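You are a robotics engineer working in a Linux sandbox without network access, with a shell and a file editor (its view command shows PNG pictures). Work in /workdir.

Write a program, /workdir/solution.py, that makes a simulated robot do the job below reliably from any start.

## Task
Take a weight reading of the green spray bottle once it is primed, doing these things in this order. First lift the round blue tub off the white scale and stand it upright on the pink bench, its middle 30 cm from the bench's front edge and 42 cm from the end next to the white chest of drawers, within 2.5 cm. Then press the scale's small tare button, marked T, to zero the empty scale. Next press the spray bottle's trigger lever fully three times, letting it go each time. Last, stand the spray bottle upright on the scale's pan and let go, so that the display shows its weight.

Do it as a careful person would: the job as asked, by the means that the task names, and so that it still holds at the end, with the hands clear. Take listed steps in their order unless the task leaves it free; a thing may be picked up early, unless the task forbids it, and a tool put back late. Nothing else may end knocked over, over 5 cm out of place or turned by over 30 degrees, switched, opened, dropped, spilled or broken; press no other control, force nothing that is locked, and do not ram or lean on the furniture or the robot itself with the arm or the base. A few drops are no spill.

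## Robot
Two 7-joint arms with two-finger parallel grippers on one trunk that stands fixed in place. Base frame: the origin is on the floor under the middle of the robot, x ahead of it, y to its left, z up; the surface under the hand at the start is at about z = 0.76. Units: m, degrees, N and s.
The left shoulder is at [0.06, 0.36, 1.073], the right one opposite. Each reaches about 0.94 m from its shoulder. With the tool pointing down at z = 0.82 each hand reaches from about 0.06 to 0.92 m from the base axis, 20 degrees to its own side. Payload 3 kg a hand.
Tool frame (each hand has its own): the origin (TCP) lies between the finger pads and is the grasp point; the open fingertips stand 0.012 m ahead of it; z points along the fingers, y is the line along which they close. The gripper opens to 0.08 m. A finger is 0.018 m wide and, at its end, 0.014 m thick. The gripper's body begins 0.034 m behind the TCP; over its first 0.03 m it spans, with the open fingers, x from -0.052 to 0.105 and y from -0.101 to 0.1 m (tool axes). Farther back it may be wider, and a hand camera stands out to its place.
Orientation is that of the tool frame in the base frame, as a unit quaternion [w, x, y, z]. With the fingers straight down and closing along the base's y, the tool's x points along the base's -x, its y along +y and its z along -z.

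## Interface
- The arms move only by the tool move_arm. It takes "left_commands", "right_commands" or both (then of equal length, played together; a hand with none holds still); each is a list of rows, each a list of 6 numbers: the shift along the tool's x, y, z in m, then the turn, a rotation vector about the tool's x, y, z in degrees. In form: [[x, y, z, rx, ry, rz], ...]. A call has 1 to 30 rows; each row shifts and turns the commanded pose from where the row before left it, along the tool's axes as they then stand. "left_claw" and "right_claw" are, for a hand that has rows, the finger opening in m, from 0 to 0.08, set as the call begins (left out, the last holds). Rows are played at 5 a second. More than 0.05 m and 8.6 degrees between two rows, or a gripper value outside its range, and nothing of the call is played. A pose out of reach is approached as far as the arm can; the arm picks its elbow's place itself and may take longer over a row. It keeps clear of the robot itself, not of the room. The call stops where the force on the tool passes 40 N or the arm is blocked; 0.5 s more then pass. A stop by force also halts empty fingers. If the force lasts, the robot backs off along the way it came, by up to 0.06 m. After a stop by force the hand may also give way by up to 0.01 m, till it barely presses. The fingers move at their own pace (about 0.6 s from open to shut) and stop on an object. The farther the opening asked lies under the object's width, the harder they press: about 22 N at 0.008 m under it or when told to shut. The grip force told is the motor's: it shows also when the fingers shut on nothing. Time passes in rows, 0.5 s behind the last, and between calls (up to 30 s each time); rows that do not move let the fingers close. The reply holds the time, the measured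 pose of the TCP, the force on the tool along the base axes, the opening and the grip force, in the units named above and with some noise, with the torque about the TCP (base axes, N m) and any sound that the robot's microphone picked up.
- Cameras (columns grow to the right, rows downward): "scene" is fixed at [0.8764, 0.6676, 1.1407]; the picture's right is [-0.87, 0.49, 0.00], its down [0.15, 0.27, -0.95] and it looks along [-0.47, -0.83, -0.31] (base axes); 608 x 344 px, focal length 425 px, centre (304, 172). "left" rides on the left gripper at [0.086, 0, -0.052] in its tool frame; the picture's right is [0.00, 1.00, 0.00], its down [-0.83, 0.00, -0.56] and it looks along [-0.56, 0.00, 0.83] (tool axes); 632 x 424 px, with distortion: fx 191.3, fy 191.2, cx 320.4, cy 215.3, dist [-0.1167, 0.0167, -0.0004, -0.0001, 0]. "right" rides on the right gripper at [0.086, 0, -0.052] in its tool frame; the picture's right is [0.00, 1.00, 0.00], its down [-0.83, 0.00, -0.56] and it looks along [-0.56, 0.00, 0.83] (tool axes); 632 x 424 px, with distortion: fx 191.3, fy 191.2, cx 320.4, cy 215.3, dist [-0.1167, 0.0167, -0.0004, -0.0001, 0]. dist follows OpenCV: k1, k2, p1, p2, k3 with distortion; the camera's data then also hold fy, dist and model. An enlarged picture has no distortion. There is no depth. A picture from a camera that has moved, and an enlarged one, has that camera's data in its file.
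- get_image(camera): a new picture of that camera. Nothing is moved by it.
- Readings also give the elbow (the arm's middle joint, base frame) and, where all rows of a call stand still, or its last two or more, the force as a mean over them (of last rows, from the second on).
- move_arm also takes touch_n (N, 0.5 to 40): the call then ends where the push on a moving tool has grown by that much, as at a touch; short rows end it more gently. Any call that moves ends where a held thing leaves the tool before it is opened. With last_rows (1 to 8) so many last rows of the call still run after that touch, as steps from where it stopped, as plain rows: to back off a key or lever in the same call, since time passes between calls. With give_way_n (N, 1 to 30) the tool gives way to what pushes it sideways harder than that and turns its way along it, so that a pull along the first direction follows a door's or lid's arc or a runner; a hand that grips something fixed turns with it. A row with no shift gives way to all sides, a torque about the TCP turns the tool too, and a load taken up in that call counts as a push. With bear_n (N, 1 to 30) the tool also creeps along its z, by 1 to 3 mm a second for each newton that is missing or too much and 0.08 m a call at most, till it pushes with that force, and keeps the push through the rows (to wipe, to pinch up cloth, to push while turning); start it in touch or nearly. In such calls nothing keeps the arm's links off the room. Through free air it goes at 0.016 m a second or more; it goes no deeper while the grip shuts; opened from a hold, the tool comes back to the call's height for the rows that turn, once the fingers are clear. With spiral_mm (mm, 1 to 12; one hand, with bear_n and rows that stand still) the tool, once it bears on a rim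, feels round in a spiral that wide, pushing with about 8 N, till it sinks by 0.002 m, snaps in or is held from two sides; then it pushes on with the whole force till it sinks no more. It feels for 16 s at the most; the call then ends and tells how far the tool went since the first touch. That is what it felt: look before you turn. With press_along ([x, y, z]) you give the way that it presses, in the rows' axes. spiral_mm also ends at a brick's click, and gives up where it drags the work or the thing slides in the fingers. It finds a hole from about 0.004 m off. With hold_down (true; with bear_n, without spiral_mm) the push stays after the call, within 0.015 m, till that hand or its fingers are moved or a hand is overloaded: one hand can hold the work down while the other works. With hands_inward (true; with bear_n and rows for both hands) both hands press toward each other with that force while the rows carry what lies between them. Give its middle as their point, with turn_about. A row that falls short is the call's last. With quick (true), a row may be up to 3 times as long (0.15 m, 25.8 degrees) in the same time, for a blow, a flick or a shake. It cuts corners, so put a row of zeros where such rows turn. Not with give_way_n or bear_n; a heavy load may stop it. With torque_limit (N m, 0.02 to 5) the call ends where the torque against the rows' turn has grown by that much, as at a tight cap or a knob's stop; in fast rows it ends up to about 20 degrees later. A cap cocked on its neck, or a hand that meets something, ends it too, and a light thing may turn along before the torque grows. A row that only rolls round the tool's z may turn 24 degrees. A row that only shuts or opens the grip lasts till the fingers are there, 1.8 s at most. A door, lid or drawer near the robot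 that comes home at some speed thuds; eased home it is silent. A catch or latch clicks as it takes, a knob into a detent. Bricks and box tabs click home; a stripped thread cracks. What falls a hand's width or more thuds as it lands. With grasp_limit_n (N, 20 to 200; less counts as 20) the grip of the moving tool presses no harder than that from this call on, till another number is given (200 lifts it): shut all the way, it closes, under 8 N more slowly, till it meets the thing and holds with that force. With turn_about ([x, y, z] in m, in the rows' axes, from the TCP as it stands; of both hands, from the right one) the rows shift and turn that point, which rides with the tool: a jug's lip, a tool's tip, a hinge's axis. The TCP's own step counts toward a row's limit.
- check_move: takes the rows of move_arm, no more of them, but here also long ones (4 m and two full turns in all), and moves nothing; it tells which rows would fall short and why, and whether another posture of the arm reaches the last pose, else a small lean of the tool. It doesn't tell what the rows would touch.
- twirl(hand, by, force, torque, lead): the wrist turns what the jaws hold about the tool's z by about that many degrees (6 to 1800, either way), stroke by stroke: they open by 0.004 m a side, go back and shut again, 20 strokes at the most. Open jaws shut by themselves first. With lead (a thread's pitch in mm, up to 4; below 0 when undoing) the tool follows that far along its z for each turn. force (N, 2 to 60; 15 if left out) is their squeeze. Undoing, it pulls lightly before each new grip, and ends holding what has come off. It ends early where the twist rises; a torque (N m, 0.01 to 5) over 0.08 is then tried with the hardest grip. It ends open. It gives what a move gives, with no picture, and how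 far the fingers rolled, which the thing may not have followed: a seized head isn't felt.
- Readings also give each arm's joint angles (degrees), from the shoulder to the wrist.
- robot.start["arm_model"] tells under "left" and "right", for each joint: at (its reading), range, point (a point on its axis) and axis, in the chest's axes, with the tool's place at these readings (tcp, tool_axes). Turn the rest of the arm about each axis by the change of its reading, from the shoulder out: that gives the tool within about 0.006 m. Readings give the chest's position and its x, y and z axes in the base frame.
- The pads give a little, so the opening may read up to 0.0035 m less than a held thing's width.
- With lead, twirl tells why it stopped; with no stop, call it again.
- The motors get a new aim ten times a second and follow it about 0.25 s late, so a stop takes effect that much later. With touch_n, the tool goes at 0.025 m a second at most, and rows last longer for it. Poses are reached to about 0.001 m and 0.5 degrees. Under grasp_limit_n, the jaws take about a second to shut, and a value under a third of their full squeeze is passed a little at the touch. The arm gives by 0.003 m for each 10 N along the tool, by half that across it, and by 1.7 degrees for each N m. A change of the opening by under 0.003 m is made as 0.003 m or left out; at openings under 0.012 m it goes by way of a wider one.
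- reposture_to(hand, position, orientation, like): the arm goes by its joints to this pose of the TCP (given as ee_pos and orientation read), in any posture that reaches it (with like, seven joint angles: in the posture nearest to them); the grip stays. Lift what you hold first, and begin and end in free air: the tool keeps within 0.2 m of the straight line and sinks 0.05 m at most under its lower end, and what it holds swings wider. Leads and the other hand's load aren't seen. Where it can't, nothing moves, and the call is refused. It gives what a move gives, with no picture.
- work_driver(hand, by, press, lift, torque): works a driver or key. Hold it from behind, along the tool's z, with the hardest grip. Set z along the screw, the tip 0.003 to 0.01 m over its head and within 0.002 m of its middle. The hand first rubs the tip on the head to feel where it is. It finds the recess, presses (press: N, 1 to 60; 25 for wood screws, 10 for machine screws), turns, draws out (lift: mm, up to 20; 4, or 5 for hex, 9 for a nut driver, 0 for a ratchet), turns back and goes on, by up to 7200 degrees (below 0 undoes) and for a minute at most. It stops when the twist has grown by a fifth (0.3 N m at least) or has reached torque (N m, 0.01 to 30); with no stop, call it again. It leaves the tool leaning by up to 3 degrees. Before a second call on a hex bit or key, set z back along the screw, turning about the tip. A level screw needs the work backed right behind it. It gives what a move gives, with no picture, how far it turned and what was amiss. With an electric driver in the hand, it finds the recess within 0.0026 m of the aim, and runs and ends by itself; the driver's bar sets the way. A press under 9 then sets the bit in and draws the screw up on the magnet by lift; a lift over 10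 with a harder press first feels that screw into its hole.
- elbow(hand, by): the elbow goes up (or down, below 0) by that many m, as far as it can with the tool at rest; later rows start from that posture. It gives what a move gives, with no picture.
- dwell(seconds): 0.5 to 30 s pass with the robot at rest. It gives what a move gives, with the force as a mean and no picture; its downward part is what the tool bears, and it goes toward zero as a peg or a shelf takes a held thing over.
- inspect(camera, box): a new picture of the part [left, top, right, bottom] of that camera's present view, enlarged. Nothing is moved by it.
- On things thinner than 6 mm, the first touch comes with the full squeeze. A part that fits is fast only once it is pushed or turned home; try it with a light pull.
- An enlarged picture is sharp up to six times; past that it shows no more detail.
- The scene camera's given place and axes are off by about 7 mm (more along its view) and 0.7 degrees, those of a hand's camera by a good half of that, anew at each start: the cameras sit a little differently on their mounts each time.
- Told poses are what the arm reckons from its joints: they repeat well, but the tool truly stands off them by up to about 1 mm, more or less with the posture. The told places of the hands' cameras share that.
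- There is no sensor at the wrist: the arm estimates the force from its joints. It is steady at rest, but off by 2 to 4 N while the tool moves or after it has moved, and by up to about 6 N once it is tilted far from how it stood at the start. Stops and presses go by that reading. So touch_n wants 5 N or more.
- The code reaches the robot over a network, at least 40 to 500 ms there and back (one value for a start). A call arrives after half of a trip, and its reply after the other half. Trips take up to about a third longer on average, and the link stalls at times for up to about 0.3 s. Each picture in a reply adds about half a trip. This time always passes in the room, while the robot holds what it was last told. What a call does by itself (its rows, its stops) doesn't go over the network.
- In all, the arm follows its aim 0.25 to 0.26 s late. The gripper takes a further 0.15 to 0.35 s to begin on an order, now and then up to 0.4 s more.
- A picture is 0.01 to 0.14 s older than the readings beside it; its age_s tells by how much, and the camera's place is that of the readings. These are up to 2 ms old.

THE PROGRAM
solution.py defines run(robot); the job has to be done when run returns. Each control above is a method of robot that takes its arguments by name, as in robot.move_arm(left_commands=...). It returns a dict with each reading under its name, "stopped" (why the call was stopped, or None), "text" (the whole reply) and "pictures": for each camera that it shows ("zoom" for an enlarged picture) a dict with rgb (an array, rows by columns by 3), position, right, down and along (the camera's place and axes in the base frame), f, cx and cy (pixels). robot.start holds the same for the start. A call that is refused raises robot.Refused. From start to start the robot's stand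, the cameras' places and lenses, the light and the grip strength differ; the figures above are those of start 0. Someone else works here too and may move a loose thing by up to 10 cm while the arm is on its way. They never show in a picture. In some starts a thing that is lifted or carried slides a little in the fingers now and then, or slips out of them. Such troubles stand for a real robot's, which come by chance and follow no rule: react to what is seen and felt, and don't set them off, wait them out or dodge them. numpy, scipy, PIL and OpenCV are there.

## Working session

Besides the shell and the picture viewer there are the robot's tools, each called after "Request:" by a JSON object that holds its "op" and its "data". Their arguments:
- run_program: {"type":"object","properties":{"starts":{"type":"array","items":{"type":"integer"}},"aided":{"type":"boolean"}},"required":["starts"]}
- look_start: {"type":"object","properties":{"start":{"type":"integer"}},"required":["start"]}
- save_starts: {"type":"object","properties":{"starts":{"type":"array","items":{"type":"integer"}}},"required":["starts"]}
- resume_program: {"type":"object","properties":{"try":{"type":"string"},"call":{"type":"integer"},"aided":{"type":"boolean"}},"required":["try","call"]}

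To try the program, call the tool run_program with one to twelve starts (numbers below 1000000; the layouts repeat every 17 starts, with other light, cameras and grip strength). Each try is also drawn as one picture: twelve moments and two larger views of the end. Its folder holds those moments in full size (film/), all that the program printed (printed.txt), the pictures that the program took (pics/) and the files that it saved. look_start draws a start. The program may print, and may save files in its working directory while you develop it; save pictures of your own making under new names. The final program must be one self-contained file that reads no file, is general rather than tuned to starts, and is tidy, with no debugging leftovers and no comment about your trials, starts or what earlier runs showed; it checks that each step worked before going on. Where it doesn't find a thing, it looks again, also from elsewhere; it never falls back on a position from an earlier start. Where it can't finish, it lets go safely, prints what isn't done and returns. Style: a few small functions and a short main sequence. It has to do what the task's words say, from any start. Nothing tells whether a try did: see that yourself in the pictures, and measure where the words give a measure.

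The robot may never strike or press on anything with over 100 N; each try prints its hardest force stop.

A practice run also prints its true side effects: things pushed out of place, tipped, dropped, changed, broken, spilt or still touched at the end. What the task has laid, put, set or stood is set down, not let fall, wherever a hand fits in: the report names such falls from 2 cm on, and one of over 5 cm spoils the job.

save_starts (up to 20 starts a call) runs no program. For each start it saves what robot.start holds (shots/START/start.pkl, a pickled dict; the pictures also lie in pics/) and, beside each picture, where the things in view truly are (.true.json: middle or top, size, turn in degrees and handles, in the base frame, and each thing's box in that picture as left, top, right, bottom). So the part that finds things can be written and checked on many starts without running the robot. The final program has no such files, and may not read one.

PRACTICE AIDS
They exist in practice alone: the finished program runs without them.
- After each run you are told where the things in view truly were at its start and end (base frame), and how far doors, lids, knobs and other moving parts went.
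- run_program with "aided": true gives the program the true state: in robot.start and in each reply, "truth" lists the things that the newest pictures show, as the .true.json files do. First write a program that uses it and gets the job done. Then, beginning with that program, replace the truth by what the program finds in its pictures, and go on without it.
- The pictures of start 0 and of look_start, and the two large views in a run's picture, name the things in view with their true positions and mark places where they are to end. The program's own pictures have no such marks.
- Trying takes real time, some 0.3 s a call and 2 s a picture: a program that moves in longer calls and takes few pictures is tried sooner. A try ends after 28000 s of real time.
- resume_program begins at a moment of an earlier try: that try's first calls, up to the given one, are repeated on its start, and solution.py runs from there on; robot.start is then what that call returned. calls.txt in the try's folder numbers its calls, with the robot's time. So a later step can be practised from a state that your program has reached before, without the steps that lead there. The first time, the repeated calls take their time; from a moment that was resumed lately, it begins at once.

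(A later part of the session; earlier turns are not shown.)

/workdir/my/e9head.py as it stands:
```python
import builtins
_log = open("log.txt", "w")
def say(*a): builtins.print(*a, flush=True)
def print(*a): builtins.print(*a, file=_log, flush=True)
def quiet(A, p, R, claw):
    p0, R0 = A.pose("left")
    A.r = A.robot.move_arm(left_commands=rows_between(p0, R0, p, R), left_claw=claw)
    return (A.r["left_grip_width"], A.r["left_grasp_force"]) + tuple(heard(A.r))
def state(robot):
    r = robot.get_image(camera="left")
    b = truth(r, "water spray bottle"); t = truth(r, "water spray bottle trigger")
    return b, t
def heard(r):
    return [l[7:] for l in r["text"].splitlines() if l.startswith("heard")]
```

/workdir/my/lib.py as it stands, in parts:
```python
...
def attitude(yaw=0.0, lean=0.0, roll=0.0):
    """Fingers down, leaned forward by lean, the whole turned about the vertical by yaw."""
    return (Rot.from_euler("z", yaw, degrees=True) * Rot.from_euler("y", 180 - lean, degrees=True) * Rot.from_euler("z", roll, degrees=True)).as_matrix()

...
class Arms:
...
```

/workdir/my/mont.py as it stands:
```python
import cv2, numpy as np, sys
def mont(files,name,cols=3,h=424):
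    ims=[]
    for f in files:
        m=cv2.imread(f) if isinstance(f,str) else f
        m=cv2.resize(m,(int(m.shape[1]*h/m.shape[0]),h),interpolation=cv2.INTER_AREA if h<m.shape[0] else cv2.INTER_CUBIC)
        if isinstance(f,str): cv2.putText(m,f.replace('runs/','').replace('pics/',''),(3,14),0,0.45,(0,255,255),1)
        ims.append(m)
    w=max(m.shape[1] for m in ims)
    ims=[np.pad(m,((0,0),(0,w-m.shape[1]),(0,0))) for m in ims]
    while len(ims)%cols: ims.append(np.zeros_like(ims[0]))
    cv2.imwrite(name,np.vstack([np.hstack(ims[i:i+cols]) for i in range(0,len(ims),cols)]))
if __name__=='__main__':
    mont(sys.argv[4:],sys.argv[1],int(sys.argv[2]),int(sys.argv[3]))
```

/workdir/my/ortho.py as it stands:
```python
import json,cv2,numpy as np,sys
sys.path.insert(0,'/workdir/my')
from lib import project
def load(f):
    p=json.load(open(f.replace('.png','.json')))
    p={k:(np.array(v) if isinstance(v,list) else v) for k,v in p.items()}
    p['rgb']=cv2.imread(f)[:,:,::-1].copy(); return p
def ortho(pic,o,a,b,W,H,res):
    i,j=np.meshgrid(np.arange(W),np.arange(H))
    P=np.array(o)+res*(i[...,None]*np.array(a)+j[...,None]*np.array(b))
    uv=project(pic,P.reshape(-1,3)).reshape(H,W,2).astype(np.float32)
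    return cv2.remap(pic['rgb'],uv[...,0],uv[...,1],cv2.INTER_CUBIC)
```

Request:
{"op": "resume_program", "data": {"try": "010_start8", "call": 50, "aided": true}}

```text
start 8: the program ran to its end; ended at 91 s after 33 calls; force stops 0; side effects: spray trigger is still touched; picture: runs/011_start8/film.png
truly, at the start (base frame, m): hair mask tub middle [0.578, 0.16, 0.799], turned 90.0 degrees; packing bench top [0.7, -0.48, 0.76], turned 90.0 degrees; kitchen scale tare button middle [0.474, 0.105, 0.779], slid to -0.0 (shut 0.0, open 0.002); water spray bottle trigger middle [0.52, -0.039, 0.941], turned to -0.0 degrees (shut 0.0, open 20.0); water spray bottle middle [0.52, -0.009, 0.873], turned 90.0 degrees; kitchen scale pan top [0.578, 0.16, 0.778], turned -90.0 degrees; olive handbag flap middle [0.568, -0.22, 0.888], turned to -0.0 degrees (shut 0.0, open 150.0); olive handbag middle [0.59, -0.22, 0.83], turned -90.0 degrees; hair mask tub lid middle [0.578, 0.16, 0.817], turned 90.0 degrees; desk fan vanes middle [0.829, 0.13, 1.025], turned to -0.0 degrees (shut 0.0, open 180.0); index card middle [0.515, -0.01, 0.76], turned 180.0 degrees; kitchen scale middle [0.56, 0.16, 0.769], turned -90.0 degrees; index card middle [0.65, -0.01, 0.76], turned -180.0 degrees; hand cream pot lid middle [0.695, -0.35, 0.796], turned -90.0 degrees; ink pad middle [0.755, -0.14, 0.768], turned -90.0 degrees; rubber stamp middle [0.75, -0.005, 0.799], turned -90.0 degrees
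truly, at the end (base frame, m): hair mask tub middle [0.481, -0.15, 0.781], turned 90.0 degrees; packing bench top [0.7, -0.48, 0.76], turned 90.0 degrees; kitchen scale tare button middle [0.474, 0.105, 0.779], slid to -0.0 (shut 0.0, open 0.002); water spray bottle trigger middle [0.52, -0.045, 0.943], turned to -0.0 degrees (shut 0.0, open 20.0); water spray bottle middle [0.52, -0.017, 0.874], turned 90.0 degrees; kitchen scale pan top [0.578, 0.16, 0.778], turned -90.0 degrees; index card middle [0.515, -0.011, 0.76], turned -180.0 degrees; hair mask tub lid middle [0.481, -0.15, 0.799], turned 90.0 degrees; index card middle [0.65, -0.01, 0.76], turned -180.0 degrees; olive handbag flap middle [0.568, -0.22, 0.888], turned to -0.0 degrees (shut 0.0, open 150.0); kitchen scale middle [0.56, 0.16, 0.769], turned -90.0 degrees; olive handbag middle [0.59, -0.22, 0.83], turned -90.0 degrees; rubber stamp middle [0.75, -0.005, 0.799], turned -90.0 degrees; ink pad middle [0.755, -0.14, 0.768], turned -90.0 degrees; desk fan speed dial middle [0.8, 0.134, 0.807], turned to 0.0 degrees (shut 0.0, open 120.0); desk fan vanes middle [0.829, 0.13, 1.025], turned to -0.0 degrees (shut 0.0, open 180.0)
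truly, parts that move: kitchen scale tare button slides from 0 (shut) to 2 (open) mm: -0 at the start, -0 to 1.5 on the way, -0 at the end; water spray bottle trigger turns from 0 (shut) to 20 (open) degrees: -0 at the start, -0 to 20 on the way, -0 at the end; olive handbag flap turns from 0 (shut) to 150 (open) degrees: -0 at the start, -0 to -0 on the way, -0 at the end; desk fan vanes turns from 0 (shut) to 180 (open) degrees: -0 at the start, -0 to -0 on the way, -0 at the end; nude eyeshadow palette lid turns from 0 (shut) to 120 (open) degrees: -0 at the start, -0 to -0 on the way, -0 at the end; desk fan speed dial turns from 0 (shut) to 120 (open) degrees: 0 at the start, 0 to 0 on the way, 0 at the end
{'name': 'water spray bottle', 'centre': [0.52, -0.009, 0.873], 'size': [0.099, 0.052, 0.225], 'yaw': 90.0, 'tilt': 0, 'foot_top_z': [0.76, 0.985]} {'name': 'water spray bottle trigger', 'centre': [0.52, -0.039, 0.941], 'handles': [[0.52, -0.046, 0.935]], 'moves': 'turns', 'axis': [1.0, 0.0, 0.0], 'pivot': [0.52, -0.035, 0.963], 'now': -0.0, 'shut_open': [0.0, 20.0]}
0 0.072 (0.0717, 0.0) [0.52, -0.009, 0.873] 0 -0.0 [1.2, 1.9, -0.2]
0 0.068 (0.0678, 0.0) [0.52, -0.009, 0.873] 0 -0.0 [2.6, 2.3, 0.3]
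0 0.064 (0.0639, 0.7) [0.52, -0.009, 0.873] 0 -0.0 [1.8, 0.7, -1.1]
0.1 0.0605 (0.0624, 7.4) [0.52, -0.008, 0.873] 0 1.6 [3.3, 1.9, -0.4]
0.3 0.057 (0.0594, 7.4) [0.52, -0.009, 0.874] 1 7.4 [1.9, 0.6, -0.6]
0.6 0.0535 (0.0564, 8.7, 'click') [0.52, -0.009, 0.874] 1 12.8 [2.4, 0.4, 3.8]
0.9 0.05 (0.0528, 11.3) [0.52, -0.009, 0.873] 1 20.0 [2.1, 0.6, 0.6]
1 0.0465 (0.0528, 26.3) [0.52, -0.008, 0.873] 0 20.0 [2.4, 2.1, -0.5]
0.9 0.05 (0.0534, 13.0) [0.52, -0.008, 0.873] 0 19.0 [2.7, 3.4, -0.5]
0.6 0.0535 (0.0561, 10.5, 'click') [0.52, -0.011, 0.875] 3 13.1 [3.4, 3.5, -1.8]
0.3 0.057 (0.0606, 8.0) [0.52, -0.013, 0.875] 4 4.3 [1.3, 1.5, 0.1]
0.1 0.0605 (0.0618, 6.5) [0.52, -0.012, 0.875] 4 1.6 [2.3, -0.4, -1.2]
0 0.064 (0.0651, 0.5) [0.52, -0.014, 0.875] 4 -0.0 [3.0, -0.8, -0.2]
0 0.068 (0.0681, 0.4) [0.52, -0.014, 0.875] 3 -0.0 [2.8, -0.8, -1.3]
0 0.076 (0.0765, 0.2) [0.52, -0.017, 0.874] 2 -0.0 [3.0, -0.4, -1.1]
z 0.168 roll 2 off 0 walk [ 0. -8.  1.] tilt 2 yaw 90.0 min w (0.0528, 11.3) [('click',), ('click',)]
```

```bash
cd /workdir && cat > my/e9b.py <<'EOF'
def frame(robot):
    b, t = state(robot)
    ax = np.array(t["axis"]); back = np.cross([0, 0, 1], ax); back /= np.linalg.norm(back)
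    bt = np.array(t["pivot"]) + 0.035 * back; bt[2] = 0.76
    return bt, back, np.degrees(np.arctan2(back[1], back[0])), b, t
def press(robot, A, z, roll, off, steps, lean=85, verbose=False, roll0=0, tag=""):
    bt, back, yaw, b, t = frame(robot); bt0 = bt
    def pose(s):
        R = attitude(yaw - 90, lean, 180 + roll0 + roll * s)
        y = R[:, 1] * np.sign(R[:, 1] @ back)
        return bt + [0, 0, z] + (0.0168 + off) * back - (0.0628 - 0.0105 * s) / 2 * y, R
    out = []
    for s, c in steps:
        o = quiet(A, *pose(s), c)
        if verbose:
            b2, t2 = state(robot)
            say(s, c, o, b2["centre"], b2["tilt"], t2["now"], t2["pivot"])
        out.append(o)
    tilts = []
    for i in range(5):
        new, back, yaw, b2, t2 = frame(robot)
        tilts.append(b2["tilt"])
        d = np.linalg.norm(new - bt); bt = new
        if d < 0.0015 and b2["tilt"] == 0: break
        quiet(A, *pose(0), 0.078)
    say(tag, "z", z, "roll", roll0, roll, "off", off, "walk", ((bt - bt0)[:2] * 1000).round(), "tilts", tilts, "yaw", round(yaw), "min w", min(out)[:2], "clicks", [i for i, o in enumerate(out) if len(o) > 2])
EOF
cat > my/e9.py <<'EOF'
def run(robot):
    A = Arms(robot)
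    S1 = [(0, 0.072), (0, 0.064), (0.1, 0.0605), (0.9, 0.049), (0.9, 0.078)]
    S2 = [(0, 0.072), (0, 0.064), (0.1, 0.0605), (0.9, 0.049), (0, 0.078)]
    S3 = [(0, 0.072), (0, 0.064), (0.9, 0.049), (0, 0.078)]
    for n, S in (("S1", S1), ("S2", S2), ("S3", S3)):
        for i in range(3):
            press(robot, A, 0.168, 2, 0, S, tag=n, verbose=(i == 0))
EOF
cat my/lib.py my/e9head.py my/e9b.py my/e9.py > solution.py
```

```text
(no output)
```

Request:
{"op": "resume_program", "data": {"try": "010_start8", "call": 50, "aided": true}}

```text
start 8: the program ran to its end; ended at 133 s after 86 calls; force stops 0; side effects: none; picture: runs/012_start8/film.png
truly, at the start (base frame, m): hair mask tub middle [0.578, 0.16, 0.799], turned 90.0 degrees; packing bench top [0.7, -0.48, 0.76], turned 90.0 degrees; kitchen scale tare button middle [0.474, 0.105, 0.779], slid to -0.0 (shut 0.0, open 0.002); water spray bottle trigger middle [0.52, -0.039, 0.941], turned to -0.0 degrees (shut 0.0, open 20.0); water spray bottle middle [0.52, -0.009, 0.873], turned 90.0 degrees; kitchen scale pan top [0.578, 0.16, 0.778], turned -90.0 degrees; olive handbag flap middle [0.568, -0.22, 0.888], turned to -0.0 degrees (shut 0.0, open 150.0); olive handbag middle [0.59, -0.22, 0.83], turned -90.0 degrees; hair mask tub lid middle [0.578, 0.16, 0.817], turned 90.0 degrees; desk fan vanes middle [0.829, 0.13, 1.025], turned to -0.0 degrees (shut 0.0, open 180.0); index card middle [0.515, -0.01, 0.76], turned 180.0 degrees; kitchen scale middle [0.56, 0.16, 0.769], turned -90.0 degrees; index card middle [0.65, -0.01, 0.76], turned -180.0 degrees; hand cream pot lid middle [0.695, -0.35, 0.796], turned -90.0 degrees; ink pad middle [0.755, -0.14, 0.768],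 turned -90.0 degrees; rubber stamp middle [0.75, -0.005, 0.799], turned -90.0 degrees
truly, at the end (base frame, m): hair mask tub middle [0.481, -0.15, 0.781], turned 90.0 degrees; packing bench top [0.7, -0.48, 0.76], turned 90.0 degrees; kitchen scale tare button middle [0.474, 0.105, 0.779], slid to -0.0 (shut 0.0, open 0.002); water spray bottle trigger middle [0.515, -0.066, 0.941], turned to -0.0 degrees (shut 0.0, open 20.0); water spray bottle middle [0.516, -0.035, 0.873], turned 88.0 degrees; kitchen scale pan top [0.578, 0.16, 0.778], turned -90.0 degrees; index card middle [0.515, -0.011, 0.76], turned -180.0 degrees; hair mask tub lid middle [0.481, -0.15, 0.799], turned 90.0 degrees; olive handbag flap middle [0.568, -0.22, 0.888], turned to -0.0 degrees (shut 0.0, open 150.0); index card middle [0.65, -0.01, 0.76], turned -180.0 degrees; olive handbag middle [0.59, -0.22, 0.83], turned -90.0 degrees; kitchen scale middle [0.56, 0.16, 0.769], turned -90.0 degrees; rubber stamp middle [0.75, -0.005, 0.799], turned -90.0 degrees; ink pad middle [0.755, -0.14, 0.768], turned -90.0 degrees; desk fan speed dial middle [0.8, 0.134, 0.807], turned to 0.0 degrees (shut 0.0, open 120.0); desk fan vanes middle [0.829, 0.13, 1.025], turned to -0.0 degrees (shut 0.0, open 180.0)
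truly, parts that move: kitchen scale tare button slides from 0 (shut) to 2 (open) mm: -0 at the start, -0 to -0 on the way, -0 at the end; water spray bottle trigger turns from 0 (shut) to 20 (open) degrees: -0 at the start, -0 to 20 on the way, -0 at the end; olive handbag flap turns from 0 (shut) to 150 (open) degrees: -0 at the start, -0 to -0 on the way, -0 at the end; desk fan vanes turns from 0 (shut) to 180 (open) degrees: -0 at the start, -0 to -0 on the way, -0 at the end; desk fan speed dial turns from 0 (shut) to 120 (open) degrees: 0 at the start, 0 to 0 on the way, 0 at the end
0 0.072 (0.0717, 0.0) [0.52, -0.009, 0.873] 0 -0.0 [0.52, -0.035, 0.963]
0 0.064 (0.0639, 0.5) [0.52, -0.008, 0.873] 0 -0.0 [0.52, -0.034, 0.964]
0.1 0.0605 (0.0627, 7.4) [0.52, -0.007, 0.873] 1 0.9 [0.52, -0.033, 0.964]
0.9 0.049 (0.0531, 16.4, 'click') [0.52, -0.009, 0.873] 0 20.0 [0.52, -0.035, 0.964]
0.9 0.078 (0.078, 0.1) [0.52, -0.009, 0.873] 0 -0.0 [0.52, -0.036, 0.963]
S1 z 0.168 roll 0 2 off 0 walk [ 0. -1.] tilts [0] yaw 89 min w (0.0531, 16.4) clicks [3]
S1 z 0.168 roll 0 2 off 0 walk [-1. -0.] tilts [0] yaw 89 min w (0.0531, 15.7) clicks [3]
S1 z 0.168 roll 0 2 off 0 walk [ 0. -2.] tilts [0, 0] yaw 89 min w (0.0525, 12.9) clicks [3]
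0 0.072 (0.0717, 0.1) [0.519, -0.012, 0.873] 0 -0.0 [0.519, -0.038, 0.963]
0 0.064 (0.0636, 0.6) [0.52, -0.011, 0.873] 1 -0.0 [0.52, -0.037, 0.964]
0.1 0.0605 (0.0627, 7.3) [0.519, -0.011, 0.873] 1 1.0 [0.519, -0.036, 0.964]
0.9 0.049 (0.0528, 13.7, 'click') [0.519, -0.012, 0.873] 1 20.0 [0.519, -0.037, 0.964]
0 0.078 (0.078, 0.1) [0.519, -0.014, 0.873] 0 -0.0 [0.518, -0.04, 0.963]
S2 z 0.168 roll 0 2 off 0 walk [-1. -2.] tilts [0, 0] yaw 88 min w (0.0528, 13.7) clicks [3]
S2 z 0.168 roll 0 2 off 0 walk [ -0. -10.] tilts [1, 0, 0] yaw 87 min w (0.0528, 12.9) clicks [3]
S2 z 0.168 roll 0 2 off 0 walk [0. 0.] tilts [0] yaw 87 min w (0.0531, 13.9) clicks [3]
0 0.072 (0.072, 0.0) [0.518, -0.023, 0.873] 0 -0.0 [0.517, -0.05, 0.963]
0 0.064 (0.0642, 0.9) [0.518, -0.023, 0.873] 0 -0.0 [0.516, -0.049, 0.964]
0.9 0.049 (0.0528, 15.0, 'click') [0.518, -0.025, 0.874] 2 20.0 [0.517, -0.049, 0.965]
0 0.078 (0.078, 0.2) [0.518, -0.029, 0.873] 0 -0.0 [0.516, -0.056, 0.963]
S3 z 0.168 roll 0 2 off 0 walk [-1. -6.] tilts [0, 0] yaw 87 min w (0.0528, 15.0) clicks [2]
S3 z 0.168 roll 0 2 off 0 walk [-0. -1.] tilts [0] yaw 88 min w (0.0528, 14.9) clicks [2]
S3 z 0.168 roll 0 2 off 0 walk [-1. -5.] tilts [0, 0] yaw 88 min w (0.0522, 13.6) clicks [2]
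```

```bash
cd /workdir && python3 - <<'EOF'
s=open('my/e9b.py').read()
s=s.replace('roll0=0, tag=""','roll0=0, tag="", dx=0, dyaw=0').replace("attitude(yaw - 90,","attitude(yaw + dyaw - 90,").replace("return bt + [0, 0, z]","return bt + [dx, 0, z]")
s=s.replace('say(tag,','say(tag, "dx", dx, "dyaw", dyaw,')
open('my/e9b.py','w').write(s)
EOF
cat > my/e9.py <<'EOF'
def run(robot):
    A = Arms(robot)
    S1 = [(0, 0.074), (0, 0.064), (0.1, 0.0605), (0.9, 0.049), (0.9, 0.08)]
    for z, roll, off, dx, dyaw in [(0.168, 2, 0.002, 0, 0), (0.168, 2, -0.002, 0, 0), (0.168, 2, 0.004, 0, 0), (0.168, 2, -0.004, 0, 0), (0.170, 2, 0, 0, 0), (0.166, 2, 0, 0, 0), (0.164, 2, 0, 0, 0), (0.172, 2, 0, 0, 0), (0.168, 2, 0, 0.003, 0), (0.168, 2, 0, -0.003, 0), (0.168, 2, 0, 0, 5), (0.168, 2, 0, 0, -5)]:
        for i in range(2):
            press(robot, A, z, roll, off, S1, dx=dx, dyaw=dyaw)
EOF
cat my/lib.py my/e9head.py my/e9b.py my/e9.py > solution.py
```

```text
(no output)
```

Request:
{"op": "resume_program", "data": {"try": "010_start8", "call": 50, "aided": true}}

```text
start 8: the program ran to its end; ended at 300 s after 288 calls; force stops 0; side effects: spray is still touched; picture: runs/013_start8/film.png
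truly, at the start (base frame, m): hair mask tub middle [0.578, 0.16, 0.799], turned 90.0 degrees; packing bench top [0.7, -0.48, 0.76], turned 90.0 degrees; kitchen scale tare button middle [0.474, 0.105, 0.779], slid to -0.0 (shut 0.0, open 0.002); water spray bottle trigger middle [0.52, -0.039, 0.941], turned to -0.0 degrees (shut 0.0, open 20.0); water spray bottle middle [0.52, -0.009, 0.873], turned 90.0 degrees; kitchen scale pan top [0.578, 0.16, 0.778], turned -90.0 degrees; olive handbag flap middle [0.568, -0.22, 0.888], turned to -0.0 degrees (shut 0.0, open 150.0); olive handbag middle [0.59, -0.22, 0.83], turned -90.0 degrees; hair mask tub lid middle [0.578, 0.16, 0.817], turned 90.0 degrees; desk fan vanes middle [0.829, 0.13, 1.025], turned to -0.0 degrees (shut 0.0, open 180.0); index card middle [0.515, -0.01, 0.76], turned 180.0 degrees; kitchen scale middle [0.56, 0.16, 0.769], turned -90.0 degrees; index card middle [0.65, -0.01, 0.76], turned -180.0 degrees; hand cream pot lid middle [0.695, -0.35, 0.796], turned -90.0 degrees; ink pad middle [0.755, -0.14, 0.768], turned -90.0 degrees; rubber stamp middle [0.75, -0.005, 0.799], turned -90.0 degrees
truly, at the end (base frame, m): hair mask tub middle [0.481, -0.15, 0.781], turned 90.0 degrees; packing bench top [0.7, -0.48, 0.76], turned 90.0 degrees; kitchen scale tare button middle [0.473, 0.111, 0.779], slid to -0.0 (shut 0.0, open 0.002); water spray bottle trigger middle [0.473, 0.14, 0.91], turned to -0.0 degrees (shut 0.0, open 20.0); water spray bottle middle [0.495, 0.081, 0.869], turned -69.0 degrees; kitchen scale pan top [0.578, 0.164, 0.778], turned -91.0 degrees; kitchen scale middle [0.56, 0.164, 0.769], turned -91.0 degrees; index card middle [0.514, -0.013, 0.76], turned 180.0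 degrees; index card middle [0.65, -0.01, 0.76], turned -180.0 degrees; hair mask tub lid middle [0.481, -0.15, 0.799], turned 90.0 degrees; rubber stamp middle [0.75, -0.005, 0.799], turned -90.0 degrees; desk fan speed dial middle [0.8, 0.134, 0.807], turned to 0.0 degrees (shut 0.0, open 120.0); desk fan vanes middle [0.829, 0.13, 1.025], turned to -0.0 degrees (shut 0.0, open 180.0); olive handbag flap middle [0.568, -0.22, 0.888], turned to -0.0 degrees (shut 0.0, open 150.0); nude eyeshadow palette lid middle [0.56, -0.54, 0.771], turned to -0.0 degrees (shut 0.0, open 120.0); nude eyeshadow palette middle [0.56, -0.54, 0.764], turned -98.0 degrees
truly, parts that move: kitchen scale tare button slides from 0 (shut) to 2 (open) mm: -0 at the start, -0 to -0 on the way, -0 at the end; water spray bottle trigger turns from 0 (shut) to 20 (open) degrees: -0 at the start, -0 to 20 on the way, -0 at the end; olive handbag flap turns from 0 (shut) to 150 (open) degrees: -0 at the start, -0 to -0 on the way, -0 at the end; desk fan vanes turns from 0 (shut) to 180 (open) degrees: -0 at the start, -0 to -0 on the way, -0 at the end; desk fan speed dial turns from 0 (shut) to 120 (open) degrees: 0 at the start, 0 to 0 on the way, 0 at the end; nude eyeshadow palette lid turns from 0 (shut) to 120 (open) degrees: -0 at the start, -0 to -0 on the way, -0 at the end
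tilts [0] yaw 89 min w (0.0528, 13.1) clicks [3]
 dx 0 dyaw 0 z 0.168 roll 0 2 off -0.002 walk [-1. -3.] tilts [0, 0] yaw 89 min w (0.0528, 13.3) clicks [3]
 dx 0 dyaw 0 z 0.168 roll 0 2 off -0.002 walk [ 0. -1.] tilts [0] yaw 89 min w (0.0528, 16.7) clicks [3]
 dx 0 dyaw 0 z 0.168 roll 0 2 off 0.004 walk [0. 3.] tilts [0, 0] yaw 88 min w (0.0528, 14.0) clicks [3]
 dx 0 dyaw 0 z 0.168 roll 0 2 off 0.004 walk [-1. -3.] tilts [1, 1, 0, 0] yaw 88 min w (0.0522, 13.4) clicks [3]
 dx 0 dyaw 0 z 0.168 roll 0 2 off -0.004 walk [-1. -6.] tilts [0, 0] yaw 88 min w (0.0528, 13.8) clicks [3]
 dx 0 dyaw 0 z 0.168 roll 0 2 off -0.004 walk [-1. -3.] tilts [0, 0] yaw 87 min w (0.0528, 18.3) clicks [3]
 dx 0 dyaw 0 z 0.17 roll 0 2 off 0 walk [-1. 15.] tilts [0, 0] yaw 87 min w (0.0531, 18.0) clicks [3]
 dx 0 dyaw 0 z 0.17 roll 0 2 off 0 walk [-1. 10.] tilts [0, 0] yaw 78 min w (0.0531, 18.1) clicks [3]
 dx 0 dyaw 0 z 0.166 roll 0 2 off 0 walk [-1. -4.] tilts [0, 0] yaw 78 min w (0.0522, 11.6) clicks [3]
 dx 0 dyaw 0 z 0.166 roll 0 2 off 0 walk [-1. -3.] tilts [0, 0] yaw 77 min w (0.0525, 11.5) clicks [3]
 dx 0 dyaw 0 z 0.164 roll 0 2 off 0 walk [-0. -4.] tilts [1, 0, 0] yaw 76 min w (0.0519, 10.1) clicks [3]
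 dx 0 dyaw 0 z 0.164 roll 0 2 off 0 walk [-2. -3.] tilts [0, 0] yaw 75 min w (0.0507, 12.7) clicks [3]
 dx 0 dyaw 0 z 0.172 roll 0 2 off 0 walk [14. 55.] tilts [3, 0, 0, 3, 7] yaw 65 min w (0.0534, 16.5) clicks [3]
 dx 0 dyaw 0 z 0.172 roll 0 2 off 0 walk [ 8. 63.] tilts [16, 22, 25, 26, 27] yaw -6 min w (0.0489, 9.6) clicks [3]
 dx 0.003 dyaw 0 z 0.168 roll 0 2 off 0 walk [-5. -3.] tilts [28, 28, 28, 28, 28] yaw -21 min w (0.057, 23.2) clicks [3]
 dx 0.003 dyaw 0 z 0.168 roll 0 2 off 0 walk [-7. -5.] tilts [27, 28, 28, 28, 28] yaw -29 min w (0.0639, 12.7) clicks []
 dx -0.003 dyaw 0 z 0.168 roll 0 2 off 0 walk [-7. -3.] tilts [27, 27, 27, 27, 27] yaw -37 min w (0.0657, 20.3) clicks []
 dx -0.003 dyaw 0 z 0.168 roll 0 2 off 0 walk [-5. -3.] tilts [27, 27, 27, 27, 27] yaw -46 min w (0.0663, 24.9) clicks []
 dx 0 dyaw 5 z 0.168 roll 0 2 off 0 walk [-4. -2.] tilts [25, 25, 25, 25, 25] yaw -51 min w (0.0663, 23.7) clicks []
 dx 0 dyaw 5 z 0.168 roll 0 2 off 0 walk [-3. -2.] tilts [24, 24, 24, 24, 24] yaw -55 min w (0.0666, 25.6) clicks []
 dx 0 dyaw -5 z 0.168 roll 0 2 off 0 walk [-18.  -0.] tilts [25, 25, 25, 25, 25] yaw -67 min w (0.0657, 26.5) clicks []
 dx 0 dyaw -5 z 0.168 roll 0 2 off 0 walk [-0. -6.] tilts [29, 32, 32, 32, 32] yaw -70 min w (0.057, 24.3) clicks []
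```

```bash
cd /workdir && cat >> my/e9b.py <<'EOF'
    return bt
EOF
cat > my/e9.py <<'EOF'
def run(robot):
    A = Arms(robot)
    S1 = [(0, 0.074), (0, 0.064), (0.1, 0.0605), (1, 0.046), (1, 0.08)]
    for z, roll, off, dx, dyaw in [(0.163, 0, 0, 0, 0), (0.163, 2, 0, 0, 0), (0.163, 4, 0, 0, 0), (0.160, 2, 0, 0, 0), (0.160, 4, 0, 0, 0), (0.157, 4, 0, 0, 0)]:
        for i in range(3):
            bt = press(robot, A, z, roll, off, S1, dx=dx, dyaw=dyaw)
            if abs(bt[1]) > 0.06: return
EOF
cat my/lib.py my/e9head.py my/e9b.py my/e9.py > solution.py
```

```text
(no output)
```

Request:
{"op": "resume_program", "data": {"try": "010_start8", "call": 50, "aided": true}}

```text
start 8: the program ran to its end; ended at 211 s after 168 calls; force stops 0; side effects: none; picture: runs/014_start8/film.png
truly, at the start (base frame, m): hair mask tub middle [0.578, 0.16, 0.799], turned 90.0 degrees; packing bench top [0.7, -0.48, 0.76], turned 90.0 degrees; kitchen scale tare button middle [0.474, 0.105, 0.779], slid to -0.0 (shut 0.0, open 0.002); water spray bottle trigger middle [0.52, -0.039, 0.941], turned to -0.0 degrees (shut 0.0, open 20.0); water spray bottle middle [0.52, -0.009, 0.873], turned 90.0 degrees; kitchen scale pan top [0.578, 0.16, 0.778], turned -90.0 degrees; olive handbag flap middle [0.568, -0.22, 0.888], turned to -0.0 degrees (shut 0.0, open 150.0); olive handbag middle [0.59, -0.22, 0.83], turned -90.0 degrees; hair mask tub lid middle [0.578, 0.16, 0.817], turned 90.0 degrees; desk fan vanes middle [0.829, 0.13, 1.025], turned to -0.0 degrees (shut 0.0, open 180.0); index card middle [0.515, -0.01, 0.76], turned 180.0 degrees; kitchen scale middle [0.56, 0.16, 0.769], turned -90.0 degrees; index card middle [0.65, -0.01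, 0.76], turned -180.0 degrees; hand cream pot lid middle [0.695, -0.35, 0.796], turned -90.0 degrees; ink pad middle [0.755, -0.14, 0.768], turned -90.0 degrees; rubber stamp middle [0.75, -0.005, 0.799], turned -90.0 degrees
truly, at the end (base frame, m): hair mask tub middle [0.481, -0.15, 0.781], turned 90.0 degrees; packing bench top [0.7, -0.48, 0.76], turned 90.0 degrees; kitchen scale tare button middle [0.474, 0.105, 0.779], slid to -0.0 (shut 0.0, open 0.002); water spray bottle trigger middle [0.512, -0.099, 0.94], turned to -0.0 degrees (shut 0.0, open 20.0); water spray bottle middle [0.516, -0.068, 0.873], turned 84.0 degrees; kitchen scale pan top [0.578, 0.16, 0.778], turned -90.0 degrees; hair mask tub lid middle [0.481, -0.15, 0.799], turned 90.0 degrees; olive handbag flap middle [0.568, -0.22, 0.888], turned to -0.0 degrees (shut 0.0, open 150.0); index card middle [0.515, -0.012, 0.76], turned -180.0 degrees; olive handbag middle [0.59, -0.22, 0.83], turned -90.0 degrees; index card middle [0.65, -0.01, 0.76], turned -180.0 degrees; ink pad middle [0.755, -0.14, 0.768], turned -90.0 degrees; rubber stamp middle [0.75, -0.005, 0.799], turned -90.0 degrees; kitchen scale middle [0.56, 0.16, 0.769], turned -90.0 degrees; hand cream pot lid middle [0.695, -0.35, 0.796], turned -90.0 degrees; hand cream pot middle [0.695, -0.35, 0.779], turned -90.0 degrees
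truly, parts that move: kitchen scale tare button slides from 0 (shut) to 2 (open) mm: -0 at the start, -0 to -0 on the way, -0 at the end; water spray bottle trigger turns from 0 (shut) to 20 (open) degrees: -0 at the start, -0 to 20 on the way, -0 at the end; olive handbag flap turns from 0 (shut) to 150 (open) degrees: -0 at the start, -0 to -0 on the way, -0 at the end; desk fan vanes turns from 0 (shut) to 180 (open) degrees: -0 at the start, -0 to -0 on the way, -0 at the end; desk fan speed dial turns from 0 (shut) to 120 (open) degrees: 0 at the start, 0 to 0 on the way, 0 at the end
 dx 0 dyaw 0 z 0.163 roll 0 0 off 0 walk [ 1. -6.] tilts [1, 0, 0] yaw 91 min w (0.0504, 15.6) clicks [3]
 dx 0 dyaw 0 z 0.163 roll 0 0 off 0 walk [-1. -4.] tilts [1, 0, 0] yaw 90 min w (0.0507, 16.8) clicks [3]
 dx 0 dyaw 0 z 0.163 roll 0 0 off 0 walk [ 0. -8.] tilts [2, 0, 0] yaw 90 min w (0.0504, 16.4) clicks [3]
 dx 0 dyaw 0 z 0.163 roll 0 2 off 0 walk [  0. -12.] tilts [3, 1, 0, 0] yaw 89 min w (0.0501, 13.2) clicks [3]
 dx 0 dyaw 0 z 0.163 roll 0 2 off 0 walk [ 0. -4.] tilts [0, 0] yaw 89 min w (0.0501, 15.8) clicks [3]
 dx 0 dyaw 0 z 0.163 roll 0 2 off 0 walk [-1. -3.] tilts [0, 0] yaw 89 min w (0.0501, 14.1) clicks [3]
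 dx 0 dyaw 0 z 0.163 roll 0 4 off 0 walk [ 0. -3.] tilts [0, 0] yaw 89 min w (0.0495, 11.9) clicks [3]
 dx 0 dyaw 0 z 0.163 roll 0 4 off 0 walk [-2. -4.] tilts [0, 0] yaw 88 min w (0.0495, 14.4) clicks [3]
 dx 0 dyaw 0 z 0.163 roll 0 4 off 0 walk [0. 4.] tilts [0, 0] yaw 88 min w (0.0492, 12.6) clicks [3]
 dx 0 dyaw 0 z 0.16 roll 0 2 off 0 walk [-1. -5.] tilts [1, 0, 0] yaw 88 min w (0.0489, 10.5) clicks [3]
 dx 0 dyaw 0 z 0.16 roll 0 2 off 0 walk [ 0. -3.] tilts [0, 0] yaw 87 min w (0.0489, 11.5) clicks [3]
 dx 0 dyaw 0 z 0.16 roll 0 2 off 0 walk [-1.  2.] tilts [0, 0] yaw 86 min w (0.0483, 11.1) clicks [3]
 dx 0 dyaw 0 z 0.16 roll 0 4 off 0 walk [-1. -6.] tilts [0, 1, 1, 1, 1] yaw 85 min w (0.0483, 9.1) clicks [3]
 dx 0 dyaw 0 z 0.16 roll 0 4 off 0 walk [ 0. -4.] tilts [1, 1, 1, 1, 1] yaw 85 min w (0.0486, 11.0) clicks [3]
 dx 0 dyaw 0 z 0.16 roll 0 4 off 0 walk [ 0. -4.] tilts [1, 1, 1, 1, 1] yaw 84 min w (0.0483, 9.8) clicks [3]
```

```bash
cd /workdir && sed -i 's/0.0628 - 0.0105 \* s/0.0628 - 0.014 * s/' my/e9b.py && cat > my/e9.py <<'EOF'
def run(robot):
    A = Arms(robot)
    S1 = [(0, 0.074), (0, 0.064), (0.1, 0.0605), (1, 0.046), (1, 0.08)]
    y0 = frame(robot)[0][1]
    for z, roll, off, dx, dyaw in [(0.163, 3, 0, 0, 0), (0.163, 3, 0, 0.004, 0), (0.163, 3, 0, -0.004, 0), (0.163, 3, 0, 0, 6), (0.163, 3, 0, 0, -6), (0.163, 3, 0.003, 0, 0), (0.163, 3, -0.003, 0, 0), (0.165, 3, 0, 0, 0)]:
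        for i in range(2):
            bt = press(robot, A, z, roll, off, S1, dx=dx, dyaw=dyaw)
            if abs(bt[1] - y0) > 0.06: return
EOF
cat my/lib.py my/e9head.py my/e9b.py my/e9.py > solution.py; for s in 0 7; do grep -n get_image runs/010_start$s/calls.txt | tr '\n' ' ' | sed 's/ s get_image//g' ; echo; done
```

```text
3:3 5.0 5:5 7.3 7:7 9.6 9:9 13.2 12:12 16.7 14:14 20.3 16:16 24.7 18:18 28.9 22:22 34.1 25:25 39.0 28:28 44.0 33:33 53.6 35:35 55.9 37:37 60.5 39:39 63.0 41:41 64.6 43:43 68.0 51:51 79.0 59:59 89.3 67:67 99.7 69:69 101.7 72:72 107.7 74:74 111.0 76:76 112.4 78:78 116.7 81:81 120.6 83:83 126.9 87:87 133.7 89:89 138.7 
3:3 4.9 5:5 6.7 7:7 8.3 9:9 11.5 12:12 14.3 14:14 16.7 16:16 20.6 18:18 24.1 22:22 30.1 25:25 34.1 28:28 38.3 33:33 45.8 35:35 47.5 37:37 50.7 39:39 52.5 41:41 53.6 43:43 56.2 51:51 65.4 59:59 73.8 67:67 82.2 69:69 83.8 72:72 88.8 74:74 90.5 76:76 94.1 79:79 97.3 81:81 100.4 85:85 105.7 87:87 108.7 
```

Request:
{"op": "resume_program", "data": {"try": "010_start7", "call": 42, "aided": true}}

```text
start 7: the program ran to its end; ended at 184 s after 163 calls; force stops 0; side effects: none; picture: runs/015_start7/film.png
truly, at the start (base frame, m): hair mask tub middle [0.628, 0.11, 0.799], turned 90.0 degrees; packing bench top [0.75, -0.53, 0.76], turned 90.0 degrees; kitchen scale tare button middle [0.524, 0.055, 0.779], slid to -0.0 (shut 0.0, open 0.002); water spray bottle trigger middle [0.57, -0.089, 0.941], turned to -0.0 degrees (shut 0.0, open 20.0); water spray bottle middle [0.57, -0.058, 0.873], turned 90.0 degrees; kitchen scale pan top [0.628, 0.11, 0.778], turned -90.0 degrees; olive handbag flap middle [0.618, -0.27, 0.888], turned to -0.0 degrees (shut 0.0, open 150.0); desk fan vanes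 middle [0.879, 0.08, 1.025], turned to -0.0 degrees (shut 0.0, open 180.0); olive handbag middle [0.64, -0.27, 0.83], turned -90.0 degrees; hair mask tub lid middle [0.628, 0.11, 0.817], turned 90.0 degrees; index card middle [0.565, -0.06, 0.76], turned -180.0 degrees; kitchen scale middle [0.61, 0.11, 0.769], turned -90.0 degrees; desk fan middle [0.92, 0.075, 0.959], turned -98.0 degrees; desk fan speed dial middle [0.85, 0.084, 0.807], turned to 0.0 degrees (shut 0.0, open 120.0); index card middle [0.7, -0.06, 0.76], turned -180.0 degrees; ink pad middle [0.805, -0.19, 0.768], turned -90.0 degrees
truly, at the end (base frame, m): hair mask tub middle [0.53, -0.201, 0.781], turned 90.0 degrees; packing bench top [0.75, -0.53, 0.76], turned 90.0 degrees; kitchen scale tare button middle [0.524, 0.055, 0.779], slid to -0.0 (shut 0.0, open 0.002); water spray bottle trigger middle [0.561, -0.103, 0.941], turned to -0.0 degrees (shut 0.0, open 20.0); water spray bottle middle [0.566, -0.073, 0.873], turned 81.0 degrees; index card middle [0.558, -0.088, 0.76], turned 175.0 degrees; hair mask tub lid middle [0.53, -0.201, 0.799], turned 90.0 degrees; olive handbag flap middle [0.618, -0.27, 0.888], turned to -0.0 degrees (shut 0.0, open 150.0); index card middle [0.7, -0.06, 0.76], turned -180.0 degrees; olive handbag middle [0.64, -0.27, 0.83], turned -90.0 degrees; kitchen scale middle [0.61, 0.11, 0.769], turned -90.0 degrees; rubber stamp middle [0.8, -0.055, 0.799], turned -90.0 degrees; desk fan speed dial middle [0.85, 0.084, 0.807], turned to 0.0 degrees (shut 0.0, open 120.0); desk fan vanes middle [0.879, 0.08, 1.025], turned to -0.0 degrees (shut 0.0, open 180.0); desk fan middle [0.92, 0.075, 0.959], turned -98.0 degrees; hand cream pot lid middle [0.745, -0.4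, 0.796], turned -90.0 degrees
truly, parts that move: kitchen scale tare button slides from 0 (shut) to 2 (open) mm: -0 at the start, -0 to 1.6 on the way, -0 at the end; water spray bottle trigger turns from 0 (shut) to 20 (open) degrees: -0 at the start, -0 to 20 on the way, -0 at the end; olive handbag flap turns from 0 (shut) to 150 (open) degrees: -0 at the start, -0 to -0 on the way, -0 at the end; desk fan vanes turns from 0 (shut) to 180 (open) degrees: -0 at the start, -0 to -0 on the way, -0 at the end; desk fan speed dial turns from 0 (shut) to 120 (open) degrees: 0 at the start, 0 to 0 on the way, 0 at the end; nude eyeshadow palette lid turns from 0 (shut) to 120 (open) degrees: -0 at the start, -0 to -0 on the way, -0 at the end
 dx 0 dyaw 0 z 0.163 roll 0 3 off 0 walk [-1. -4.] tilts [1, 0] yaw 90 min w (0.0494, 26.7) clicks [3]
 dx 0 dyaw 0 z 0.163 roll 0 3 off 0 walk [-0. -5.] tilts [1, 0, 0] yaw 89 min w (0.0493, 21.8) clicks [3]
 dx 0.004 dyaw 0 z 0.163 roll 0 3 off 0 walk [ -1. -12.] tilts [3, 1, 0, 0] yaw 89 min w (0.0491, 29.0) clicks [3]
 dx 0.004 dyaw 0 z 0.163 roll 0 3 off 0 walk [ 0. -3.] tilts [0, 0] yaw 88 min w (0.0498, 28.2) clicks [3]
 dx -0.004 dyaw 0 z 0.163 roll 0 3 off 0 walk [-1.  6.] tilts [0, 0] yaw 88 min w (0.0493, 22.3) clicks [3]
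 dx -0.004 dyaw 0 z 0.163 roll 0 3 off 0 walk [1. 8.] tilts [0, 0] yaw 88 min w (0.0493, 27.5) clicks [3]
 dx 0 dyaw 6 z 0.163 roll 0 3 off 0 walk [-0. 13.] tilts [0, 0] yaw 89 min w (0.0498, 29.0) clicks [3]
 dx 0 dyaw 6 z 0.163 roll 0 3 off 0 walk [1. 4.] tilts [0, 0] yaw 92 min w (0.0494, 26.3) clicks [3]
 dx 0 dyaw -6 z 0.163 roll 0 3 off 0 walk [-0.  8.] tilts [0, 0] yaw 87 min w (0.0493, 26.0) clicks [3]
 dx 0 dyaw -6 z 0.163 roll 0 3 off 0 walk [1. 6.] tilts [0, 0] yaw 84 min w (0.0501, 26.8) clicks [3]
 dx 0 dyaw 0 z 0.163 roll 0 3 off 0.003 walk [ 0. -3.] tilts [2, 0, 0] yaw 84 min w (0.049, 22.0) clicks [3]
 dx 0 dyaw 0 z 0.163 roll 0 3 off 0.003 walk [-1. -7.] tilts [3, 1, 0, 0] yaw 84 min w (0.049, 22.6) clicks [3]
 dx 0 dyaw 0 z 0.163 roll 0 3 off -0.003 walk [  0. -17.] tilts [4, 1, 0, 0] yaw 82 min w (0.0493, 22.4) clicks [3]
 dx 0 dyaw 0 z 0.163 roll 0 3 off -0.003 walk [ -3. -14.] tilts [3, 0, 0] yaw 81 min w (0.0493, 24.0) clicks [3]
 dx 0 dyaw 0 z 0.165 roll 0 3 off 0 walk [1. 9.] tilts [0, 0] yaw 80 min w (0.0501, 26.1) clicks [3]
 dx 0 dyaw 0 z 0.165 roll 0 3 off 0 walk [ 1. -3.] tilts [0, 0] yaw 81 min w (0.0496, 25.8) clicks [3]
```

Request:
{"op": "resume_program", "data": {"try": "010_start0", "call": 42, "aided": true}}

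```text
start 0: the program ran to its end; ended at 233 s after 149 calls; force stops 0; side effects: none; picture: runs/016_start0/film.png
truly, at the start (base frame, m): hair mask tub middle [0.628, 0.21, 0.799], turned 90.0 degrees; packing bench top [0.75, -0.43, 0.76], turned 90.0 degrees; kitchen scale tare button middle [0.524, 0.155, 0.779], slid to -0.0 (shut 0.0, open 0.002); water spray bottle trigger middle [0.57, 0.011, 0.941], turned to -0.0 degrees (shut 0.0, open 20.0); water spray bottle middle [0.57, 0.042, 0.873], turned 90.0 degrees; kitchen scale pan top [0.628, 0.21, 0.778], turned -90.0 degrees; olive handbag flap middle [0.618, -0.17, 0.888], turned to -0.0 degrees (shut 0.0, open 150.0); olive handbag middle [0.64, -0.17, 0.83], turned -90.0 degrees; hair mask tub lid middle [0.628, 0.21, 0.817], turned 90.0 degrees; hand cream pot lid middle [0.745, -0.3, 0.796], turned -90.0 degrees; kitchen scale middle [0.61, 0.21, 0.769], turned -90.0 degrees; hand cream pot middle [0.745, -0.3, 0.779], turned -90.0 degrees; ink pad middle [0.805, -0.09, 0.768], turned -90.0 degrees; nail polish bottle cap middle [0.825, -0.334, 0.797], turned -90.0 degrees; binder clip lever middle [0.674, -0.381, 0.768], turned to -0.0 degrees (shut 0.0, open 41.0); nail polish bottle cap middle [0.819, -0.382, 0.797], turned -90.0 degrees
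truly, at the end (base frame, m): hair mask tub middle [0.552, -0.1, 0.781], turned 92.0 degrees; packing bench top [0.75, -0.43, 0.76], turned 90.0 degrees; kitchen scale tare button middle [0.526, 0.153, 0.779], slid to -0.0 (shut 0.0, open 0.002); water spray bottle trigger middle [0.559, 0.008, 0.941], turned to -0.0 degrees (shut 0.0, open 20.0); water spray bottle middle [0.566, 0.038, 0.873], turned 78.0 degrees; kitchen scale pan top [0.629, 0.21, 0.778], turned -89.0 degrees; index card middle [0.565, 0.038, 0.76], turned 180.0 degrees; hair mask tub lid middle [0.552, -0.1, 0.799], turned 92.0 degrees; olive handbag flap middle [0.618, -0.17, 0.888], turned to -0.0 degrees (shut 0.0, open 150.0); index card middle [0.7, 0.04, 0.76], turned -180.0 degrees; kitchen scale middle [0.611, 0.21, 0.769], turned -89.0 degrees; olive handbag middle [0.64, -0.17, 0.83], turned -90.0 degrees; rubber stamp middle [0.8, 0.045, 0.799], turned -90.0 degrees; ink pad middle [0.805, -0.09, 0.768], turned -90.0 degrees; desk fan speed dial middle [0.85, 0.184, 0.807], turned to 0.0 degrees (shut 0.0, open 120.0); desk fan vanes middle [0.879, 0.18, 1.025], turned to -0.0 degrees (shut 0.0, open 180.0)
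truly, parts that move: kitchen scale tare button slides from 0 (shut) to 2 (open) mm: -0 at the start, -0 to 1.6 on the way, -0 at the end; water spray bottle trigger turns from 0 (shut) to 20 (open) degrees: -0 at the start, -0 to 20 on the way, -0 at the end; olive handbag flap turns from 0 (shut) to 150 (open) degrees: -0 at the start, -0 to -0 on the way, -0 at the end; binder clip lever turns from 0 (shut) to 41 (open) degrees: -0 at the start, -0 to -0 on the way, -0 at the end; desk fan vanes turns from 0 (shut) to 180 (open) degrees: -0 at the start, -0 to -0 on the way, -0 at the end; nude eyeshadow palette lid turns from 0 (shut) to 120 (open) degrees: -0 at the start, -0 to -0 on the way, -0 at the end; desk fan speed dial turns from 0 (shut) to 120 (open) degrees: 0 at the start, 0 to 0 on the way, 0 at the end
 dx 0 dyaw 0 z 0.163 roll 0 3 off 0 walk [0. 6.] tilts [0, 0] yaw 89 min w (0.0502, 11.6) clicks [3]
 dx 0 dyaw 0 z 0.163 roll 0 3 off 0 walk [-1. -4.] tilts [0, 0, 0] yaw 89 min w (0.0502, 10.9) clicks [3]
 dx 0.004 dyaw 0 z 0.163 roll 0 3 off 0 walk [0. 2.] tilts [0, 0] yaw 89 min w (0.0512, 14.6) clicks [3]
 dx 0.004 dyaw 0 z 0.163 roll 0 3 off 0 walk [-0.  2.] tilts [0, 0] yaw 88 min w (0.0502, 11.9) clicks [3]
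 dx -0.004 dyaw 0 z 0.163 roll 0 3 off 0 walk [ 0. -3.] tilts [0, 0] yaw 87 min w (0.0512, 13.1) clicks [3]
 dx -0.004 dyaw 0 z 0.163 roll 0 3 off 0 walk [ 0. -3.] tilts [0, 0] yaw 87 min w (0.0508, 11.9) clicks [3]
 dx 0 dyaw 6 z 0.163 roll 0 3 off 0 walk [0. 5.] tilts [0, 0] yaw 87 min w (0.0505, 13.0) clicks [3]
 dx 0 dyaw 6 z 0.163 roll 0 3 off 0 walk [ 1. -1.] tilts [0] yaw 87 min w (0.0512, 13.0) clicks [3]
 dx 0 dyaw -6 z 0.163 roll 0 3 off 0 walk [-2. -7.] tilts [2, 0, 0] yaw 86 min w (0.0502, 10.9) clicks [3]
 dx 0 dyaw -6 z 0.163 roll 0 3 off 0 walk [-1.  1.] tilts [0, 0] yaw 85 min w (0.0505, 10.7) clicks [3]
 dx 0 dyaw 0 z 0.163 roll 0 3 off 0.003 walk [-1.  6.] tilts [0, 0] yaw 83 min w (0.0499, 11.4) clicks [3]
 dx 0 dyaw 0 z 0.163 roll 0 3 off 0.003 walk [ 0. -2.] tilts [1, 0, 0] yaw 82 min w (0.0499, 10.2) clicks [3]
 dx 0 dyaw 0 z 0.163 roll 0 3 off -0.003 walk [1. 3.] tilts [0, 0] yaw 80 min w (0.0502, 10.6) clicks [3]
 dx 0 dyaw 0 z 0.163 roll 0 3 off -0.003 walk [-1. -2.] tilts [0, 0] yaw 80 min w (0.0505, 11.6) clicks [3]
 dx 0 dyaw 0 z 0.165 roll 0 3 off 0 walk [ 0. -0.] tilts [0] yaw 78 min w (0.0521, 15.3) clicks [3]
 dx 0 dyaw 0 z 0.165 roll 0 3 off 0 walk [-1. -6.] tilts [1, 0, 0] yaw 78 min w (0.0508, 12.4) clicks [3]
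```

```bash
cd /workdir && cat > my/data.py <<'EOF'
import json, glob, re, numpy as np, cv2
from ortho import load
def looks(run):
    """(tag, pic, info) for each LOOK line of an aided run."""
    L=[l for l in open(run+'/log.txt') if l.startswith('LOOK')]
    files=sorted(glob.glob(run+'/pics/*_left.png'))[1:]
    out=[]
    for l,f in zip(L,files):
        tag=l[5:l.index('{')].strip(); info=json.loads(l[l.index('{'):])
        out.append((tag,f,info))
    return out
RUNS=['/workdir/runs/010_start%d'%s for s in (0,1,5,6,7,8,9,10)]
EOF
cd my && python3 - <<'EOF'
from data import *
from mont import mont
for r in RUNS: print(r[-7:], len(looks(r)), len([l for l in open(r+'/log.txt') if l.startswith('LOOK')]), len(glob.glob(r+'/pics/*_left.png')))
print([t for t,f,i in looks(RUNS[2])])
mont([looks(r)[0][1] for r in RUNS]+[looks(RUNS[2])[1][1]],'m.png',3,424)
print(open(looks(RUNS[2])[1][1].replace('png','json')).read())
EOF
```

```text
_start0 29 29 30
_start1 28 28 29
_start5 28 28 29
_start6 28 28 29
_start7 28 28 29
_start8 29 29 30
_start9 28 28 29
start10 28 28 29
['survey', 'over tub', 'near tub', 'round tub', 'lifted', 'carry1', 'carry2', 'carry3', 'placed', 'scale', 'button', 'after tare', 'high', 'side high', 'before', 'nearer', 'press 0', 'press 1', 'press 2', 'primed', 'out', 'high2', 'above', 'round', 'lifted', 'carried', 'placed', 'end']
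{"position": [0.4513, 0.1604, 1.0795], "right": [0.0034, 1.0, 0.0026], "down": [0.6547, -0.0042, 0.7558], "along": [0.7558, -0.0009, -0.6547], "f": 191.3, "cx": 320.4, "cy": 215.3, "fy": 191.2, "dist": [-0.1167, 0.0167, -0.0004, -0.0001, 0], "model": "radial", "age_s": 0.04}
```

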